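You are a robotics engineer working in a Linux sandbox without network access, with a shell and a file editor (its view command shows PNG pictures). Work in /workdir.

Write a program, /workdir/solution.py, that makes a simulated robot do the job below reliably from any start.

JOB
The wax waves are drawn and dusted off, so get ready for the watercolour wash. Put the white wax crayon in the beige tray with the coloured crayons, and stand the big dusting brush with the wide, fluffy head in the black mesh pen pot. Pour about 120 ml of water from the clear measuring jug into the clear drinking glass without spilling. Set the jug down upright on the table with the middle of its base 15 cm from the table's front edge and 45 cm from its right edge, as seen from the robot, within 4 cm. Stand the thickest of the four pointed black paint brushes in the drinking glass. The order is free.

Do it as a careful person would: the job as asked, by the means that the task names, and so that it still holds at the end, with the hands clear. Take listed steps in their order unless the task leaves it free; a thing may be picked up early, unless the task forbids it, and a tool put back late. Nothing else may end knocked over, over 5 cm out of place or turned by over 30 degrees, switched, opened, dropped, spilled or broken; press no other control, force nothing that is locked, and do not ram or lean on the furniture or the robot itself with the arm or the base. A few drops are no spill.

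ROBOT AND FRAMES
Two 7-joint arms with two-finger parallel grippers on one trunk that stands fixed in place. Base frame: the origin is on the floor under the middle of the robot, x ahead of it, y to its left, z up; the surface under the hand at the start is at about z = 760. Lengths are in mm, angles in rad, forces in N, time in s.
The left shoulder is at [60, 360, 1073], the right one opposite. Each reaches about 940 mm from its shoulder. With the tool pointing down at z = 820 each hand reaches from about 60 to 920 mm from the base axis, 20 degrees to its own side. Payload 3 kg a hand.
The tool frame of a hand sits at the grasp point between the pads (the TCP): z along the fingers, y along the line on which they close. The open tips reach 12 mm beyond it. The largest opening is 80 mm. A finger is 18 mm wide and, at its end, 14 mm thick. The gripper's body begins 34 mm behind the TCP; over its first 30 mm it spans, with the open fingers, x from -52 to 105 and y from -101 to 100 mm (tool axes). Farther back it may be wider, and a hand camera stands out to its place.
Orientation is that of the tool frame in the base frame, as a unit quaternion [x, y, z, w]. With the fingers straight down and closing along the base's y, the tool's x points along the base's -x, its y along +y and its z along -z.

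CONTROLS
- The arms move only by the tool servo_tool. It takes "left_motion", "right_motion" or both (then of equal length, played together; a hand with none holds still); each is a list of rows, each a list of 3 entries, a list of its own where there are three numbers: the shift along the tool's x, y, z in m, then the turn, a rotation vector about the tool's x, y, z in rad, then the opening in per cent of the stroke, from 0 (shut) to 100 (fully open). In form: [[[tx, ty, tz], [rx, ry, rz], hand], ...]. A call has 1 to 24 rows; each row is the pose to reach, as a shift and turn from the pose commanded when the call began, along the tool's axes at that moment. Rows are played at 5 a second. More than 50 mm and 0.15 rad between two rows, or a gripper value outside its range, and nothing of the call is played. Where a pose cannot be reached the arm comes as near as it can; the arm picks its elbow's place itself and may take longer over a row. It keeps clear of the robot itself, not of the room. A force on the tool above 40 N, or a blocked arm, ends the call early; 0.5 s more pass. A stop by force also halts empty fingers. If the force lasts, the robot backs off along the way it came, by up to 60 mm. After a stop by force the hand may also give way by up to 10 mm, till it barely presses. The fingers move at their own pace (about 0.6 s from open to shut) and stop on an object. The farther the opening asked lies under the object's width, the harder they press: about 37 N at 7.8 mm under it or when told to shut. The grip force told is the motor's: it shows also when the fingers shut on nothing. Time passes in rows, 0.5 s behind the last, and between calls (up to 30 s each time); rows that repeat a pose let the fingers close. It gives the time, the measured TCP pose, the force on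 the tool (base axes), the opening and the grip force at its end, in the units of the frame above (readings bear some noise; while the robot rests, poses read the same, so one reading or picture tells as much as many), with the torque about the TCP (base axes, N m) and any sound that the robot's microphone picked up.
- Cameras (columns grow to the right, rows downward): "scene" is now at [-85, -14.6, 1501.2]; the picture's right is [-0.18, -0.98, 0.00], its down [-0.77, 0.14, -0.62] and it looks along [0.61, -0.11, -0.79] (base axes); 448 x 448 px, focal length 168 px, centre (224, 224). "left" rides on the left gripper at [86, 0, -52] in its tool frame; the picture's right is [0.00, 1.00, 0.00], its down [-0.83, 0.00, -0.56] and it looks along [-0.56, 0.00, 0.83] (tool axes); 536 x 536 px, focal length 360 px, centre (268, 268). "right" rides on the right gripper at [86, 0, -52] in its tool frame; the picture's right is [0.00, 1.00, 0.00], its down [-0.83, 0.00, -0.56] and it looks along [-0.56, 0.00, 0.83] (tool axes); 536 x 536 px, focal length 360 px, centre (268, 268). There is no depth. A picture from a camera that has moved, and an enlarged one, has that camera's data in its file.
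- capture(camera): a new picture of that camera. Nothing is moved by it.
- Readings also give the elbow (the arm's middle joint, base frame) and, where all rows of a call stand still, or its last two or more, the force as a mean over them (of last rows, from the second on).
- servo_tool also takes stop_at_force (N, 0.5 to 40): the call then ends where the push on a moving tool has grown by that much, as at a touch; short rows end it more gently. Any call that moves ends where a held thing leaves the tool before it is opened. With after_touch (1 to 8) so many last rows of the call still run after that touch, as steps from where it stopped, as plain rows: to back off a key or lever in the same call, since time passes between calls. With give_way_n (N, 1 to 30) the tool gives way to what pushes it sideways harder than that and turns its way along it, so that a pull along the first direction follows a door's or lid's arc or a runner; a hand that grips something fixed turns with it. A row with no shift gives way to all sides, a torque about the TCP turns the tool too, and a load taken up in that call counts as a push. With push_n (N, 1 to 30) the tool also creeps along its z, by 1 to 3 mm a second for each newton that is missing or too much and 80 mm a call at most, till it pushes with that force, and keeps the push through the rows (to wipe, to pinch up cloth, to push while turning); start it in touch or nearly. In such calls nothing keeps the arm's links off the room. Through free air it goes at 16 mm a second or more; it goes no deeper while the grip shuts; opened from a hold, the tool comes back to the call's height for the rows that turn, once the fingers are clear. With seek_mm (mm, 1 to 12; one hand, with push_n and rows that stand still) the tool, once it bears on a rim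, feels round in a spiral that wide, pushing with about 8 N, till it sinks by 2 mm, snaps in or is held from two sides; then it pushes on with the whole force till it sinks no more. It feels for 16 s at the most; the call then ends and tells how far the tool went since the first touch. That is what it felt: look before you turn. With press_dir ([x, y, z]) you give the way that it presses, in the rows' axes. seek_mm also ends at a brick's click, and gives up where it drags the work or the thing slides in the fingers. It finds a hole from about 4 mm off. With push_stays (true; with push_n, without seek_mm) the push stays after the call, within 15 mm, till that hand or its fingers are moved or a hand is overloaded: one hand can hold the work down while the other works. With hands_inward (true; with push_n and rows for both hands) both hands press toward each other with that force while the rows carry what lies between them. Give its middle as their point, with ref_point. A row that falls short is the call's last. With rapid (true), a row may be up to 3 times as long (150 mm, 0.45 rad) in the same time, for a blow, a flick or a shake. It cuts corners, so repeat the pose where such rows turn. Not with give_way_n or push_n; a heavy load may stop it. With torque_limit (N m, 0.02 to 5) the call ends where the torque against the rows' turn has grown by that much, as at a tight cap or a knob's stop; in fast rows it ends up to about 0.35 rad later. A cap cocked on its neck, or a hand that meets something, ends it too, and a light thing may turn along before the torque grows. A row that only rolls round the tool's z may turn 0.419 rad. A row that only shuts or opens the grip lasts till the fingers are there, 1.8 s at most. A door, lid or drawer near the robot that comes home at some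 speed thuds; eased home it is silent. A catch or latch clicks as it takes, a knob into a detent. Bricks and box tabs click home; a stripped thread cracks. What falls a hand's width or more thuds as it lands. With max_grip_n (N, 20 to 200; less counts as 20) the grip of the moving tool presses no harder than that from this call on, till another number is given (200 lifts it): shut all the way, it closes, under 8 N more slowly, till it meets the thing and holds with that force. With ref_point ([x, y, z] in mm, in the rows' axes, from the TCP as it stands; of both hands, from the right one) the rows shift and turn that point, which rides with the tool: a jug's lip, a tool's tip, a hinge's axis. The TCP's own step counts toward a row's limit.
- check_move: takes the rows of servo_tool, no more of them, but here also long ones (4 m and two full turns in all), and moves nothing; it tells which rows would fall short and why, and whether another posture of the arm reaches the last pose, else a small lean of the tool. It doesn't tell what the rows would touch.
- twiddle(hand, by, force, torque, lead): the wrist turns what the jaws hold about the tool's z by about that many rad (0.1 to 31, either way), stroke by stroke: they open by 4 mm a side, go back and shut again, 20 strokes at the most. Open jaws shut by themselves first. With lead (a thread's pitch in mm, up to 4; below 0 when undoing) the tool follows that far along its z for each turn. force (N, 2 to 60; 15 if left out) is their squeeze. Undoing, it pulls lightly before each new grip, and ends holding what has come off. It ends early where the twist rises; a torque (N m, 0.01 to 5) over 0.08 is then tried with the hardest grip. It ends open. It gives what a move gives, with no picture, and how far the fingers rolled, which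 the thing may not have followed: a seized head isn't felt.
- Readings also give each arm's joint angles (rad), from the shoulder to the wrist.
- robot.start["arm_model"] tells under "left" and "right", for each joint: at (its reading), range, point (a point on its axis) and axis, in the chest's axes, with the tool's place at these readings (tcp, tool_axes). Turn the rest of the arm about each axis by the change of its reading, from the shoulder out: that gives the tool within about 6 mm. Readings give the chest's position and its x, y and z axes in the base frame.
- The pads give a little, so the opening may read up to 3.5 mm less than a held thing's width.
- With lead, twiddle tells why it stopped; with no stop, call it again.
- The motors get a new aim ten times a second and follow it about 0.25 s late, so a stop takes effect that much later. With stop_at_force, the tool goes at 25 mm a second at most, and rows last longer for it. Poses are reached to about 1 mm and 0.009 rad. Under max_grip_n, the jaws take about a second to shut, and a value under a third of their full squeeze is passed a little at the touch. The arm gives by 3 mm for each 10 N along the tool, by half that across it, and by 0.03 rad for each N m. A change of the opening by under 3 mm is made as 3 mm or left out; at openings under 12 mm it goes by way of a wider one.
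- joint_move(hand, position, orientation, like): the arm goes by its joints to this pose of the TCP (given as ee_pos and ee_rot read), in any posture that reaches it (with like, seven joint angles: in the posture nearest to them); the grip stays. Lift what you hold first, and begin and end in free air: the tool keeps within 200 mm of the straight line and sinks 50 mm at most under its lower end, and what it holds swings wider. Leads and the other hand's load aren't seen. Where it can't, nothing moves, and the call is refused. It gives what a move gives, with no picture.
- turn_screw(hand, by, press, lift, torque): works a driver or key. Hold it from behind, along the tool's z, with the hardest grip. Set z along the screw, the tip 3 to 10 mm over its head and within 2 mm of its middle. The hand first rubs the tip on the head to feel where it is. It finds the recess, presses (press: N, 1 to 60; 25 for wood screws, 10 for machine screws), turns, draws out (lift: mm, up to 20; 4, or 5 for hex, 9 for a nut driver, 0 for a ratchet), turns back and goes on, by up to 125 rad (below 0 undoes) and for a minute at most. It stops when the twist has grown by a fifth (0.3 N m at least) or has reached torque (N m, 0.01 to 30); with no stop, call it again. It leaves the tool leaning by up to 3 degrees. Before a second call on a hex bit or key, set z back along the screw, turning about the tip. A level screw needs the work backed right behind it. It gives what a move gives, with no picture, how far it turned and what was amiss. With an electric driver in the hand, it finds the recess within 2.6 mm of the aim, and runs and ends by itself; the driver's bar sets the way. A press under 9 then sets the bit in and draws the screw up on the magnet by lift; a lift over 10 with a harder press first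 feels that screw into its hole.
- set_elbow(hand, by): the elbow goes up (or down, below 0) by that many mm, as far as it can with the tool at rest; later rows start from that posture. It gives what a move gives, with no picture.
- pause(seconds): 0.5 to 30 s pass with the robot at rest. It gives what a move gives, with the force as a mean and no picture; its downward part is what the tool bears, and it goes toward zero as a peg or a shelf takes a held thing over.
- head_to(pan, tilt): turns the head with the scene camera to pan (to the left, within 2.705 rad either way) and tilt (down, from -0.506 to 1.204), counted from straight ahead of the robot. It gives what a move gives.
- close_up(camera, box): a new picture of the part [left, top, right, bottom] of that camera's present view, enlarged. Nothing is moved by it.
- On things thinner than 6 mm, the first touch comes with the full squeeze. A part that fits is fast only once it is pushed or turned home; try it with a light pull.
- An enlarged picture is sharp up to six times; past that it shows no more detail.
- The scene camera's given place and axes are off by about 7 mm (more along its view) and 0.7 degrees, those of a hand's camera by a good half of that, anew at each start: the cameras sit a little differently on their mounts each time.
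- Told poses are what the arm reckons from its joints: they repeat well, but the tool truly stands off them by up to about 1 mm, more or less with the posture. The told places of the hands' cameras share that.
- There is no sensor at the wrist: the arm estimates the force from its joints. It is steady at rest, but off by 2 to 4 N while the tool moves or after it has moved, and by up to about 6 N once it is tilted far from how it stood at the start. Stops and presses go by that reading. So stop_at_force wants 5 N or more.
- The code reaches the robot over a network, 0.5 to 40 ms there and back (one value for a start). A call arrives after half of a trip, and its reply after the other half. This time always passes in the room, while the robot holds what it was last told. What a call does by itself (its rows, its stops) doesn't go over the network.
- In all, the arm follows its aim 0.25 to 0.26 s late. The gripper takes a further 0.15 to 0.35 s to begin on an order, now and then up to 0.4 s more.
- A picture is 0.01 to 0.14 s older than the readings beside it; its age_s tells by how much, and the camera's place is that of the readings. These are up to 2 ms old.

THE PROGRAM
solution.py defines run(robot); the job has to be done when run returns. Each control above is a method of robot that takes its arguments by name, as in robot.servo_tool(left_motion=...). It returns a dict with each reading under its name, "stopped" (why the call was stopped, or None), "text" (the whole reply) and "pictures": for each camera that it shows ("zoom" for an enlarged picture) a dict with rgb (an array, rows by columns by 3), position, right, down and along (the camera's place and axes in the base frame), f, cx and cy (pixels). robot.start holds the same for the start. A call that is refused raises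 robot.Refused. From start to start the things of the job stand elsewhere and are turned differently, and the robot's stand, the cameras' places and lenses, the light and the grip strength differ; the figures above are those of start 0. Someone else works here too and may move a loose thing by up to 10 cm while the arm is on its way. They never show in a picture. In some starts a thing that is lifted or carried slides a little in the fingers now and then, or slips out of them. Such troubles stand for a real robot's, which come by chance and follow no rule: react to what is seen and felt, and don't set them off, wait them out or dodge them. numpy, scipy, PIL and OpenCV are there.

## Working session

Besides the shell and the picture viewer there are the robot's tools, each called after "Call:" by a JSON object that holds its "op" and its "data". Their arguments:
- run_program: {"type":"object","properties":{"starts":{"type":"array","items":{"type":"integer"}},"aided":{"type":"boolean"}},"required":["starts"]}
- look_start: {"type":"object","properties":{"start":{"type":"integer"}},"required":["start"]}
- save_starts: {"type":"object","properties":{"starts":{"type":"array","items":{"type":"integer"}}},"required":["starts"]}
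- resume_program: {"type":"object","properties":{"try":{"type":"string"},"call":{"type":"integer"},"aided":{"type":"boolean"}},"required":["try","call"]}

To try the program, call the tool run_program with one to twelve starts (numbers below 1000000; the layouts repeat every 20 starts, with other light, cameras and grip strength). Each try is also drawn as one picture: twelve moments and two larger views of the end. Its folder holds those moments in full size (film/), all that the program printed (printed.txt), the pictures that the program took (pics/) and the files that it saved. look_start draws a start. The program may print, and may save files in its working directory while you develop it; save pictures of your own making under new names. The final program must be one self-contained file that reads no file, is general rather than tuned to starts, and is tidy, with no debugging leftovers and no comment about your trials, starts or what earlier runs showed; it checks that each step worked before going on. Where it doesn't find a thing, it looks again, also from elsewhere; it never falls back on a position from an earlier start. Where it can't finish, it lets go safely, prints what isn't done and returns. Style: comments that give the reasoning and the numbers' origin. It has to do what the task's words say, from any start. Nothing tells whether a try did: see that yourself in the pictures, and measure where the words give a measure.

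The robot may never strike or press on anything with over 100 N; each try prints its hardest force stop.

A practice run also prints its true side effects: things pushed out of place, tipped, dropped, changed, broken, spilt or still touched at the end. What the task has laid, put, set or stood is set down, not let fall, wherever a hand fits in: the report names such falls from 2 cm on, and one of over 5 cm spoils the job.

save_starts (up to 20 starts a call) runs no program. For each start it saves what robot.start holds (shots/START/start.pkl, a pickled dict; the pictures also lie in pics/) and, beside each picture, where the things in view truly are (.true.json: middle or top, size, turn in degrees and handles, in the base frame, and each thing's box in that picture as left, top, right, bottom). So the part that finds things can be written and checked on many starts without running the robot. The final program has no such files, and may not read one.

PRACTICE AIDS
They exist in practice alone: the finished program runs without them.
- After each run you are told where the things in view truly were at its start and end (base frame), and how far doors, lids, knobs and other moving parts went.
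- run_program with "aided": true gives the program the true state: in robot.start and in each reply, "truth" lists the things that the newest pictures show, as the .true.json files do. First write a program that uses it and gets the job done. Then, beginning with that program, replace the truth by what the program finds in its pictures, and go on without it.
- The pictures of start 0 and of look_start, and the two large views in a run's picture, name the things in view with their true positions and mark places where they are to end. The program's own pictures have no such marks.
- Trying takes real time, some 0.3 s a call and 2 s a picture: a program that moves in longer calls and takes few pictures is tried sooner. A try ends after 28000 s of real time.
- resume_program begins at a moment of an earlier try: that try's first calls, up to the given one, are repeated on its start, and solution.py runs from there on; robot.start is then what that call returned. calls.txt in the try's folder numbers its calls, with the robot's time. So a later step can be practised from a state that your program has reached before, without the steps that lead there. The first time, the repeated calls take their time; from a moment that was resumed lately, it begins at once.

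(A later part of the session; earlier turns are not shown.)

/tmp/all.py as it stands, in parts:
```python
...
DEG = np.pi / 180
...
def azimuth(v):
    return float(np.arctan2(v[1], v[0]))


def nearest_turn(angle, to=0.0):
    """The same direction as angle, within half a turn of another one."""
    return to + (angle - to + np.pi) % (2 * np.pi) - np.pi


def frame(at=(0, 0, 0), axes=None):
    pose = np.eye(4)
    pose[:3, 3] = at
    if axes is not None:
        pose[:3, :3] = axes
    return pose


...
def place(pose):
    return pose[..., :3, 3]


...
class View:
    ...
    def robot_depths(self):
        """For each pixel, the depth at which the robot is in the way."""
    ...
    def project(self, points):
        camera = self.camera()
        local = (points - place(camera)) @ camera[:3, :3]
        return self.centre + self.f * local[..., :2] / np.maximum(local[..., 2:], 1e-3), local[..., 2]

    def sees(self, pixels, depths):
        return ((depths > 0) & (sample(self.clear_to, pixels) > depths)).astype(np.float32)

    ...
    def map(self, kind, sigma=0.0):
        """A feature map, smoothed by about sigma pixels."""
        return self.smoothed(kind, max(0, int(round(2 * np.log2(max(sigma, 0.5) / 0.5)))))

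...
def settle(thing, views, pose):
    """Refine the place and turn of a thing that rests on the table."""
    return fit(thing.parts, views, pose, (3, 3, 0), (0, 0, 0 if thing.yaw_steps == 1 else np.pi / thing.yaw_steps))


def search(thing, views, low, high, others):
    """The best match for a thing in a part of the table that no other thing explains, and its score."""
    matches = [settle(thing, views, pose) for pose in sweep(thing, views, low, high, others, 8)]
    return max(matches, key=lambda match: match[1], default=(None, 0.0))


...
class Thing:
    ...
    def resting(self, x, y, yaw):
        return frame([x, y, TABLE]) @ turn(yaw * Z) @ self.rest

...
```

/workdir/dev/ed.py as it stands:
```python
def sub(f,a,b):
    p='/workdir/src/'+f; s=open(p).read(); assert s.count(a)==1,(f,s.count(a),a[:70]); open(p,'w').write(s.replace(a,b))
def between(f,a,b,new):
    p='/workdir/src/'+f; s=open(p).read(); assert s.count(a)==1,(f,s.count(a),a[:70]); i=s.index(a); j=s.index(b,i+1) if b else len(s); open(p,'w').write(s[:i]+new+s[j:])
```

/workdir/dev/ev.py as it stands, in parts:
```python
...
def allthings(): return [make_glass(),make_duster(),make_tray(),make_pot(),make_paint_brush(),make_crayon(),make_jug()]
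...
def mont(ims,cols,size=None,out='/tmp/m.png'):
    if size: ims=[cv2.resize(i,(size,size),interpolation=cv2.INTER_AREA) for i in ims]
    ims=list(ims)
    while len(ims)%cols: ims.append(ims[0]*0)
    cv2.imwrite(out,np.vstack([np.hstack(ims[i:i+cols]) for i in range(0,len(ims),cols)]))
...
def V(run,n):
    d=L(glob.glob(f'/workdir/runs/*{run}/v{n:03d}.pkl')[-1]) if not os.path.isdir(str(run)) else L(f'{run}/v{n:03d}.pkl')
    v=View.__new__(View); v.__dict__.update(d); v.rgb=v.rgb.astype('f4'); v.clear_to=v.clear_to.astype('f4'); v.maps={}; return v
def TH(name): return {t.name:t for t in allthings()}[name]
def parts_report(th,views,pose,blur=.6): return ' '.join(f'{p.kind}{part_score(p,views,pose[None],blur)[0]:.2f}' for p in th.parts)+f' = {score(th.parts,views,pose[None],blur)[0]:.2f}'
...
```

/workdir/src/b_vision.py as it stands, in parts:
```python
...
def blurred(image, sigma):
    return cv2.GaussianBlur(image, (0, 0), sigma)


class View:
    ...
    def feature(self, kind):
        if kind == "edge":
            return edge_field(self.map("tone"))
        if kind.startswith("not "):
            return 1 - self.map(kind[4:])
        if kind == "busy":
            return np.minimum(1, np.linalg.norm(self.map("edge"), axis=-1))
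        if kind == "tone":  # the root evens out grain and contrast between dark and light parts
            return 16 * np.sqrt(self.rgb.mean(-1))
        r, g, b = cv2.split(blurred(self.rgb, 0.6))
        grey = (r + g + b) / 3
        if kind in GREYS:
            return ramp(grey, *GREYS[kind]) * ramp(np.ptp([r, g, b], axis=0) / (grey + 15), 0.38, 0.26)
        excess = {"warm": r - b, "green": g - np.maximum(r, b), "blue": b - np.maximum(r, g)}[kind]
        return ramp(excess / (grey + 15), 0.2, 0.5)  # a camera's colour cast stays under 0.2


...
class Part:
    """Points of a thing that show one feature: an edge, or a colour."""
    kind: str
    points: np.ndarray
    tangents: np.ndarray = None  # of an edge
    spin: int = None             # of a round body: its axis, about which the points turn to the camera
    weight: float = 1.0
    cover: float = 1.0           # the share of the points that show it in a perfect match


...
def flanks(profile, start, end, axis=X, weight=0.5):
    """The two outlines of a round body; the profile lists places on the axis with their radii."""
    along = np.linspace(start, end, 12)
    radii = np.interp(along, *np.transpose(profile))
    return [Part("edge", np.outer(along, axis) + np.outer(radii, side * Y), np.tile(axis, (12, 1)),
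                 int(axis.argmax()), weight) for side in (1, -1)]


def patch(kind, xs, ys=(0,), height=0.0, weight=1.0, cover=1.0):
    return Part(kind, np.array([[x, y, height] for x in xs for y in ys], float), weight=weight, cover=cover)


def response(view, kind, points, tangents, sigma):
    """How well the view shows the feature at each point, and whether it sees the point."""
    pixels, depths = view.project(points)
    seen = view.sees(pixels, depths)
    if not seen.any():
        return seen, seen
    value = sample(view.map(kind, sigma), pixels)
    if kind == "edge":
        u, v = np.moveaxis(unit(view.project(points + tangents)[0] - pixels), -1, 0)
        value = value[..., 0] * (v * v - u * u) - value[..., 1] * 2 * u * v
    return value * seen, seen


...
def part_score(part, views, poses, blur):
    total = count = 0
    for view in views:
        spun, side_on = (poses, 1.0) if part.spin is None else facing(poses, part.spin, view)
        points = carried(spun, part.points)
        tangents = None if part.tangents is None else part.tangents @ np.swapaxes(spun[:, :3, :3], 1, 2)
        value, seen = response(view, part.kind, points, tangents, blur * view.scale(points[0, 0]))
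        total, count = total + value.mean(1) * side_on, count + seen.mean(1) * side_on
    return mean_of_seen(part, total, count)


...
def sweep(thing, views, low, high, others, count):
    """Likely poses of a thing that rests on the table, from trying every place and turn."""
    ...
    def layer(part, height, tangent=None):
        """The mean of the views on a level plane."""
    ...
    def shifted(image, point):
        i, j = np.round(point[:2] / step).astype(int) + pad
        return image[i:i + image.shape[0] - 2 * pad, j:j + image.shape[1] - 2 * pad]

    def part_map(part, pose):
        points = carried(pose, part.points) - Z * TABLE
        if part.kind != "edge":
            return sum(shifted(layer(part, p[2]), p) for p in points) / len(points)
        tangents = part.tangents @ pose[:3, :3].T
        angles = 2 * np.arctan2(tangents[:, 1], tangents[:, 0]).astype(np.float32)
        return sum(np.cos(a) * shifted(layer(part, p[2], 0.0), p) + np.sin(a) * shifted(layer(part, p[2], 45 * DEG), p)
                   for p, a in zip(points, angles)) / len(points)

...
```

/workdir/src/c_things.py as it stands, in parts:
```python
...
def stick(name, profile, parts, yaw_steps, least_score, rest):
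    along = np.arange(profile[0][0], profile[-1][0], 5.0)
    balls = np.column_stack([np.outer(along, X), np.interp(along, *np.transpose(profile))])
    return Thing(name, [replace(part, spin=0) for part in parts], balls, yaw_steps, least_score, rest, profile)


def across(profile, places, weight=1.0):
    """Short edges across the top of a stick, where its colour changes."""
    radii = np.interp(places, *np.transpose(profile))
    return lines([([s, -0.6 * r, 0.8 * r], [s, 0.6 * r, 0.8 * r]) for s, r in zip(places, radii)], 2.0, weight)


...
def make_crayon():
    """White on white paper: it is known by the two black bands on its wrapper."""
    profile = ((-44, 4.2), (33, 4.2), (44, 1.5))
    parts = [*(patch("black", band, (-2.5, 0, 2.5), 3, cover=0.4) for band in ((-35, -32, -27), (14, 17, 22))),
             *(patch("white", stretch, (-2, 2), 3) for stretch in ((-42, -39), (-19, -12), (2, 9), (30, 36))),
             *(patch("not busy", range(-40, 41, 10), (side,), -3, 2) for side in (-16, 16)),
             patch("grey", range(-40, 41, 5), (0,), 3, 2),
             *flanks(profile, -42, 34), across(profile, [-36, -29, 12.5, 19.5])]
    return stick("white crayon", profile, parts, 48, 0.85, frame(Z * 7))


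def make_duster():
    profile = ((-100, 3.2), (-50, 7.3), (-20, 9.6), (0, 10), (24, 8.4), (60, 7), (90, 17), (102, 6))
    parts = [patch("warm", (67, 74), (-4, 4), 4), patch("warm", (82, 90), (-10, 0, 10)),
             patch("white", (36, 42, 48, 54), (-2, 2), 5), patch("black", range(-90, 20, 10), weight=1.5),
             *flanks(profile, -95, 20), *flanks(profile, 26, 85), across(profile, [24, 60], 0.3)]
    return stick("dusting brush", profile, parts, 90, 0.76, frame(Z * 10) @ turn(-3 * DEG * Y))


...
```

View /tmp/m.png

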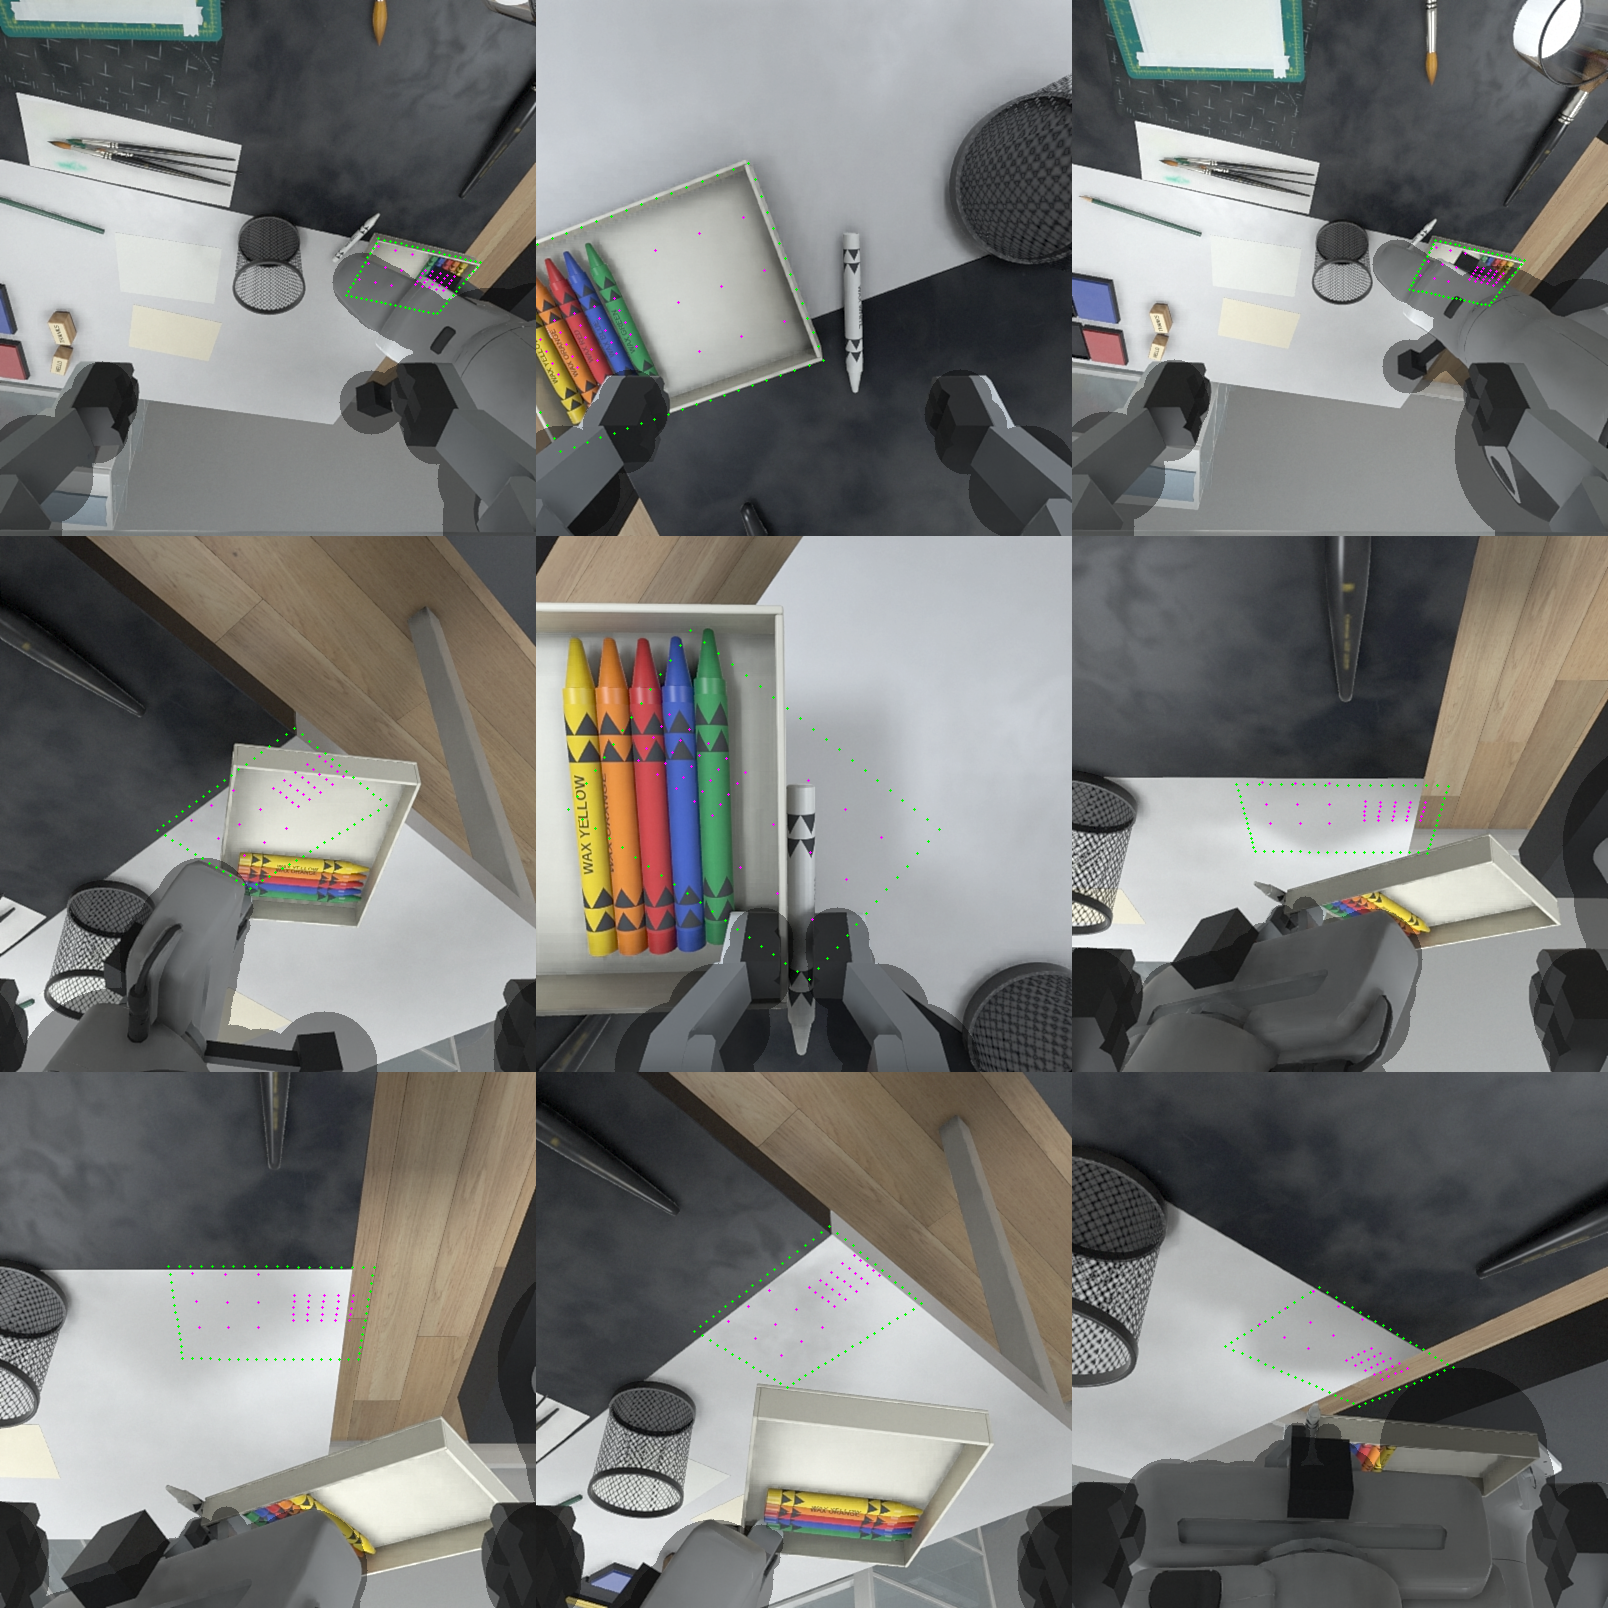

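```bash
cd /workdir/dev; cat >> ev.py <<'E'
def survey_of(run):
    "the first survey's views with the calibrated mounts, and the true crayon pose"
    import re
    d=glob.glob(f'/workdir/runs/*{run}')[-1]; vs=[V(run,n) for n in range(7)]; mounts={}
    for n in range(7,40):
        w=V(run,n); mounts[w.cam]=w.mount
        if len(mounts)==2: break
    for v in vs: v.mount=mounts[v.cam]; v.clear_to=v.robot_depths()
    x,y=map(float,re.search(r'survey \d+ \(([-\d.]+),([-\d.]+)',open(d+'/log.txt').read()).groups())
    corner=frame([round((x-20)/50)*50+20,round(y/50)*50,760])
    return vs,corner,TH('white crayon').resting(corner[0,3]+466,corner[1,3]+805,93*DEG)
RUNS=[f'013_start{s}' for s in (62,64,74,75,91)]+[f'019_start{s}' for s in (101,103,105,106,107,108,109,116)]
E
cat > a.py <<'E'
from ev import *
th=TH('white crayon'); ims=[]
for r in RUNS:
    vs,c,p=survey_of(r); q,m=settle(th,vs,p); print(r[-3:],(place(q)-place(p)).round(0),parts_report(th,vs,q))
    if r[-3:] in ('105','106','t64','101'):
        for v in [v for v in vs if v.sees(*v.project(place(p)[None,None])).mean()>0][:5]:
            u=v.project(place(p)[None])[0][0].astype(int); im=cv2.getRectSubPix(v.rgb.astype('u1'),(100,100),tuple(map(float,u)))[:,:,::-1]; ims.append(cv2.resize(im,(300,300),interpolation=cv2.INTER_CUBIC))
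        while len(ims)%5: ims.append(ims[0]*0)
mont(ims,5)
E
python a.py
```

```text
t62 [ 0. -2.  0.] black0.48 black0.47 white1.00 white1.00 white1.00 white1.00 not busy0.95 not busy0.98 grey1.00 edge0.53 edge0.19 edge0.48 = 0.91
t64 [-0. -1.  0.] black0.36 black0.38 white1.00 white1.00 white1.00 white1.00 not busy0.92 not busy0.97 grey1.00 edge0.27 edge0.40 edge0.61 = 0.91
t74 [ 4. -1.  0.] black0.71 black0.65 white0.99 white0.99 white0.99 white0.98 not busy0.99 not busy0.96 grey1.00 edge0.48 edge0.25 edge0.65 = 0.93
t75 [ 1. -1.  0.] black0.41 black0.46 white1.00 white1.00 white1.00 white1.00 not busy0.95 not busy0.94 grey1.00 edge0.47 edge0.34 edge0.66 = 0.94
t91 [ 2. -1.  0.] black0.37 black0.55 white1.00 white1.00 white1.00 white0.95 not busy0.97 not busy0.97 grey1.00 edge0.66 edge0.19 edge0.64 = 0.93
101 [ 0. -0.  0.] black0.40 black0.43 white1.00 white1.00 white1.00 white1.00 not busy0.97 not busy0.97 grey1.00 edge0.39 edge0.19 edge0.60 = 0.92
103 [-0. -1.  0.] black0.58 black0.51 white1.00 white0.98 white0.98 white1.00 not busy0.96 not busy0.92 grey1.00 edge0.33 edge0.34 edge0.62 = 0.92
105 [-2. -2.  0.] black0.22 black0.29 white1.00 white1.00 white1.00 white1.00 not busy0.92 not busy0.95 grey1.00 edge0.48 edge0.24 edge0.54 = 0.86
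106 [ 2. -1.  0.] black0.40 black0.24 white0.88 white1.00 white1.00 white1.00 not busy0.96 not busy0.94 grey1.00 edge0.42 edge0.27 edge0.38 = 0.86
107 [ 1. -1.  0.] black0.42 black0.47 white1.00 white1.00 white1.00 white0.98 not busy0.94 not busy0.96 grey1.00 edge0.38 edge0.18 edge0.50 = 0.90
108 [-1. -1.  0.] black0.49 black0.42 white1.00 white0.99 white1.00 white1.00 not busy0.89 not busy0.94 grey1.00 edge0.42 edge0.32 edge0.75 = 0.93
109 [ 0. -1.  0.] black0.57 black0.49 white1.00 white0.93 white1.00 white0.99 not busy0.95 not busy0.97 grey1.00 edge0.42 edge0.33 edge0.79 = 0.94
116 [-1. -2.  0.] black0.39 black0.37 white1.00 white1.00 white1.00 white1.00 not busy0.93 not busy0.96 grey1.00 edge0.53 edge0.19 edge0.53 = 0.91
```

View /tmp/m.png

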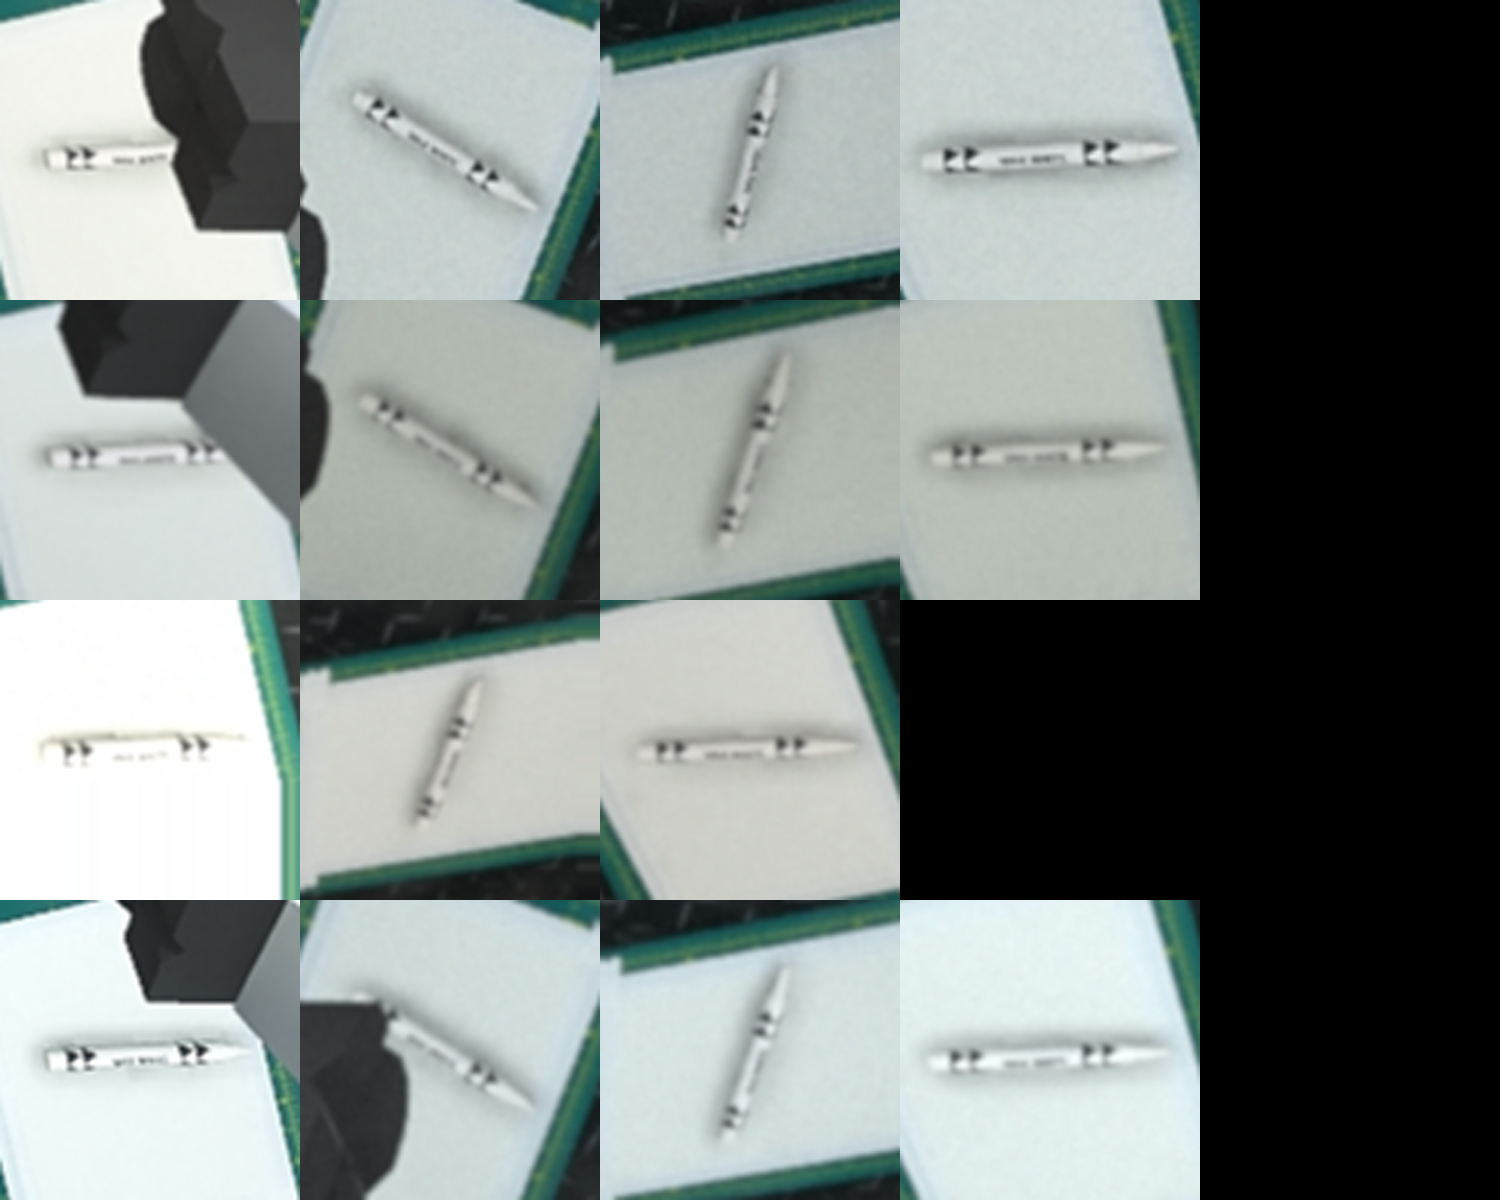

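```bash
cd /workdir/dev; cat > p.py <<'E'
from ed import *
sub('b_vision.py','''        if kind == "tone":''','''        if kind == "relief":  # lighter or darker than the surroundings, whatever the exposure
            logs = 2 * np.log(self.map("tone") + 20)
            return logs - blurred(logs, 25)
        if kind == "tone":''')
sub('b_vision.py','''    cover: float = 1.0           # the share of the points that show it in a perfect match
''','''    cover: float = 1.0           # the mean over the points that makes a perfect match
    signs: np.ndarray = 1.0      # of a contrast: +1 at the lighter points, -1 at the darker ones
''')
sub('b_vision.py','one feature: an edge, or a colour."""','one feature: an edge, a colour or a contrast."""')
between('b_vision.py','def patch(','def response','''def patch(kind, xs, ys=(0,), height=0.0, weight=1.0):
    return Part(kind, np.array([[x, y, height] for x in xs for y in ys], float), weight=weight)


def contrast(light, dark, ys, height):
    """So many places along a stick are at least a third lighter than as many others."""
    return replace(patch("relief", (*light, *dark), ys, height), cover=0.15, signs=np.repeat([1, -1], len(dark) * len(ys)))


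''')
sub('b_vision.py','''        total, count = total + value.mean(1) * side_on, count + seen.mean(1) * side_on
''','''        if part.kind == "relief":  # half a contrast tells nothing
            side_on = side_on * seen.min(1)
        total, count = total + (value * part.signs).mean(1) * side_on, count + seen.mean(1) * side_on
''')
sub('b_vision.py','''            return sum(shifted(layer(part, p[2]), p) for p in points) / len(points)
''','''            shares = np.full(len(points), part.signs / len(points), np.float32)
            return sum(share * shifted(layer(part, p[2]), p) for p, share in zip(points, shares))
''')
between('c_things.py','''    parts = [*(patch("black", band''','def make_duster','''    top = (-2.4, -0.8, 0.8, 2.4)
    back, front = (-35, -33, -28, -26), (14, 16, 21, 23)
    parts = [contrast((-42, -41, -40, -39), back, top, 3), contrast((-22, -21, -20, -19), back, top, 3),
             contrast((7, 8, 9, 10), front, top, 3), contrast((28, 30, 32, 34), front, top, 3),
             patch("white", (-41, -20, -12, 2, 9, 30, 34), (-2, 2), 3, 2), patch("grey", range(-40, 41, 5), (0,), 3, 2),
             *(patch("not busy", range(-40, 41, 10), (side,), -3) for side in (-16, 16)),
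             *flanks(profile, -42, 34), across(profile, [-36, -29, 12.5, 19.5])]
    return stick("white crayon", profile, parts, 60, 0.75, frame(Z * 7))


''')
E
python p.py; cat > t12.py <<'E'
from ev import *
import re
th=TH('white crayon')
def others(v):
    o=[t for t in allthings() if t.name not in('white crayon','tray') and v.poses[t.name] is not None]
    for t in o: t.pose=v.poses[t.name]
    return o
def test(tag,vs,p,low,high,oth):
    t=time.time(); cs=sweep(th,vs,low,high,oth,8); ms=[settle(th,vs,c) for c in cs]
    good=[i for i,(q,m) in enumerate(ms) if np.linalg.norm((place(q)-place(p))[:2])<14]
    bad=sorted([(round(m,2),tuple(int(x) for x in place(q)[:2])) for i,(q,m) in enumerate(ms) if i not in good])[::-1]
    q=max([ms[i] for i in good],key=lambda x:x[1])[0] if good else settle(th,vs,p)[0]
    print(tag,good,(place(q)-place(p))[:2].round(0),round(nearest_turn(azimuth(q[:3,0])-azimuth(p[:3,0]))/DEG),re.sub('[a-z ]+(?=[-\\d])',' ',parts_report(th,vs,q)),'false',bad[:1],f'{time.time()-t:.1f}s')
for r in RUNS:
    vs,c,p=survey_of(r); test(r[-3:],vs,p,place(c)[:2],(960,620),others(V(r,7)))
for r in RUNS:
    log=open(f'/workdir/runs/{r}/log.txt').read()
    for n,x,y,a in re.findall(r'spot white crayon \[(\d+)\] True \(([-\d.]+),([-\d.]+),\S+ y(-?\d+)',log)[:4]:
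        v=V(r,int(n)); p=th.resting(float(x),float(y),int(a)*DEG); test(r[-3:]+':'+n,[v],p,place(p)[:2]-130,place(p)[:2]+130,others(v))
    n=re.findall(r'spot tray \[(\d+), (\d+)\] True',log)
    if n:
        v=V(r,int(n[0][0])); p=V(r,int(n[0][1])+1).poses['white crayon']; test(r[-3:]+':tray',[v],p,place(p)[:2]-60,place(p)[:2]+60,[])
E
python t12.py
```

```text
t62 [0, 3] [ 1. -2.] 1  0.32 0.25 0.28 0.34 0.99 1.00 0.95 0.98 0.48 0.22 0.47 = 0.90 false [(0.74, (653, 281))] 4.6s
t64 [0, 6] [ 1. -1.] 2  0.26 0.22 0.22 0.28 1.00 1.00 0.94 0.96 0.33 0.51 0.57 = 0.92 false [(0.78, (551, 247))] 4.7s
t74 [0] [ 4. -2.] 2  0.28 0.21 0.20 0.28 0.98 1.00 0.99 0.92 0.40 0.31 0.68 = 0.92 false [(0.8, (841, 191))] 3.5s
t75 [0, 3] [ 0. -1.] 1  0.30 0.25 0.28 0.34 1.00 1.00 0.93 0.95 0.33 0.42 0.69 = 0.93 false [(0.76, (551, 237))] 5.2s
t91 [0, 3] [ 3. -1.] -2  0.30 0.24 0.23 0.30 1.00 1.00 0.97 0.96 0.44 0.28 0.65 = 0.93 false [(0.74, (699, 233))] 4.4s
101 [0] [ 0. -0.] 1  0.22 0.15 0.15 0.23 1.00 1.00 0.97 0.97 0.38 0.18 0.61 = 0.90 false [(0.75, (598, 286))] 4.4s
103 [0, 1] [-0. -1.] 1  0.38 0.31 0.30 0.37 0.99 1.00 0.96 0.93 0.32 0.33 0.61 = 0.91 false [(0.74, (762, 194))] 4.5s
105 [0] [-2. -2.] 2  0.23 0.16 0.17 0.24 1.00 1.00 0.91 0.96 0.48 0.25 0.53 = 0.91 false [(0.73, (600, 290))] 4.2s
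106 [0] [ 2. -1.] 2  0.21 0.25 0.18 0.24 0.98 1.00 0.95 0.95 0.43 0.28 0.36 = 0.88 false [(0.83, (739, 41))] 4.8s
107 [0, 7] [ 1. -1.] 1  0.24 0.16 0.16 0.24 0.99 1.00 0.94 0.96 0.36 0.19 0.50 = 0.89 false [(0.75, (600, 332))] 3.9s
108 [0, 1] [-1. -1.] 2  0.39 0.33 0.33 0.38 1.00 1.00 0.88 0.93 0.41 0.39 0.72 = 0.93 false [(0.82, (597, 199))] 5.8s
109 [0, 1] [ 0. -1.] 1  0.42 0.35 0.34 0.40 1.00 1.00 0.95 0.97 0.38 0.32 0.82 = 0.94 false [(0.83, (600, 335))] 5.3s
116 [0] [-0. -2.] 2  0.28 0.20 0.23 0.29 1.00 1.00 0.93 0.96 0.38 0.26 0.51 = 0.90 false [(0.74, (944, 280))] 4.3s
t62:7 [0, 1] [-0. -0.] 0  0.34 0.25 0.31 0.31 1.00 1.00 0.95 0.98 0.73 0.85 0.34 = 0.94 false [(0.67, (754, 144))] 0.7s
t62:tray [0, 1] [ 0. -0.] -3  0.33 0.22 0.30 0.25 0.99 1.00 0.92 0.89 0.63 0.76 0.44 = 0.93 false [(0.76, (553, 163))] 0.6s
t64:16 [0] [ 0. -0.] 0  0.33 0.34 0.32 0.30 1.00 1.00 0.96 0.97 0.69 0.80 0.64 = 0.98 false [(0.8, (687, 38))] 0.7s
t64:tray [0, 1] [-0. -0.] 0  0.38 0.29 0.27 0.29 1.00 1.00 0.92 0.90 0.69 0.78 0.55 = 0.96 false [(0.8, (374, 71))] 0.6s
t74:7 [0, 1] [-0. -0.] 1  0.28 0.25 0.21 0.28 1.00 1.00 0.94 0.98 0.57 0.62 0.55 = 0.95 false [(0.67, (833, 252))] 0.7s
t74:8 [0, 1] [-0.  0.] 0  0.33 0.34 0.28 0.36 1.00 1.00 0.96 0.97 0.35 0.48 0.45 = 0.91 false [(0.6, (843, 144))] 0.7s
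t74:tray [0, 1] [-0.  0.] 0  0.38 0.31 0.23 0.28 1.00 1.00 0.81 0.93 0.50 0.55 0.50 = 0.92 false [(0.7, (608, 257))] 0.6s
t75:7 [0, 1] [-0.  0.] 1  0.32 0.32 0.35 0.34 1.00 1.00 0.96 0.96 0.64 0.70 0.51 = 0.95 false [(0.65, (680, 90))] 0.7s
t75:tray [0, 1] [0. 0.] -1  0.41 0.31 0.31 0.34 1.00 1.00 0.92 0.90 0.75 0.76 0.60 = 0.96 false [(0.78, (396, 103))] 0.6s
t91:7 [0, 1] [ 0. -0.] 0  0.31 0.34 0.32 0.33 1.00 1.00 0.95 0.97 0.61 0.61 0.66 = 0.96 false [(0.67, (835, 103))] 0.7s
t91:tray [0, 1] [ 0. -0.] 0  0.39 0.25 0.26 0.27 1.00 1.00 0.92 0.83 0.68 0.65 0.53 = 0.94 false [(0.76, (473, 297))] 0.6s
101:7 [0, 1] [0. 0.] 0  0.28 0.30 0.27 0.30 1.00 1.00 0.96 0.97 0.50 0.60 0.66 = 0.96 false [(0.64, (727, 151))] 0.7s
101:tray [0, 1] [-0.  0.] 0  0.32 0.20 0.22 0.22 0.99 1.00 0.90 0.88 0.63 0.65 0.53 = 0.94 false [(0.77, (367, 416))] 0.6s
103:7 [0, 1] [-0.  0.] 1  0.39 0.42 0.41 0.44 0.98 1.00 0.96 0.96 0.38 0.43 0.48 = 0.91 false [(0.62, (733, 52))] 0.7s
103:tray [0, 1] [-0.  0.] 0  0.45 0.40 0.32 0.36 0.99 1.00 0.86 0.95 0.57 0.48 0.57 = 0.93 false [(0.71, (291, 236))] 0.6s
107:7 [0, 1] [-0.  0.] 1  0.26 0.26 0.25 0.25 1.00 1.00 0.97 0.97 0.63 0.77 0.59 = 0.97 false [(0.69, (729, 202))] 0.7s
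107:tray [0, 1] [-0. -0.] 1  0.29 0.18 0.21 0.23 1.00 1.00 0.91 0.87 0.69 0.74 0.51 = 0.94 false [(0.7, (437, 285))] 0.6s
108:7 [0, 1] [-0.  0.] 1  0.39 0.42 0.40 0.43 0.99 1.00 0.95 0.97 0.42 0.54 0.53 = 0.93 false [(0.63, (716, 48))] 0.7s
108:10 [0, 4] [-0. -1.] 0  0.36 0.37 0.56 0.15 0.99 1.00 0.80 0.79 0.76 0.67 0.48 = 0.92 false [(0.75, (462, 227))] 0.7s
108:12 [0] [-0. -0.] 0  0.38 0.39 0.57 0.14 0.99 1.00 0.79 0.82 0.70 0.73 0.52 = 0.92 false [(0.76, (462, 227))] 0.7s
108:tray [0, 1] [0. 0.] -1  0.46 0.38 0.36 0.36 0.99 1.00 0.83 0.83 0.81 0.79 0.69 = 0.96 false [(0.82, (308, 325))] 0.6s
109:7 [0, 1] [0. 0.] 1  0.35 0.36 0.36 0.35 1.00 1.00 0.97 0.98 0.68 0.78 0.59 = 0.97 false [(0.68, (730, 191))] 0.9s
109:tray [0, 1] [-0. -0.] 0  0.42 0.34 0.34 0.34 0.98 1.00 0.79 0.81 0.73 0.83 0.66 = 0.95 false [(0.75, (381, 481))] 1.0s
116:7 [0, 1] [-0. -0.] 1  0.37 0.39 0.30 0.32 1.00 1.00 0.96 0.97 0.51 0.62 0.64 = 0.96 false [(0.65, (777, 49))] 0.8s
116:10 [0, 1] [-0. -0.] 2  0.30 0.43 0.23 0.26 0.94 1.00 0.77 0.88 0.57 0.60 0.30 = 0.88 false [(0.69, (498, 233))] 0.7s
116:12 [0, 1] [-0.  0.] 1  0.31 0.44 0.23 0.22 0.95 1.00 0.78 0.82 0.54 0.63 0.31 = 0.88 false [(0.68, (498, 233))] 0.7s
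```

```bash
cd /workdir; ls; wc -l src/*
```

```text
__pycache__
dev
pics
runs
shots
solution.py
src
start0
  151 src/a_geometry.py
  294 src/b_vision.py
  122 src/c_things.py
   97 src/d_table.py
   30 src/e_water.py
  179 src/f_arm.py
  219 src/g_bench.py
  605 src/h_jobs.py
 1697 total
```

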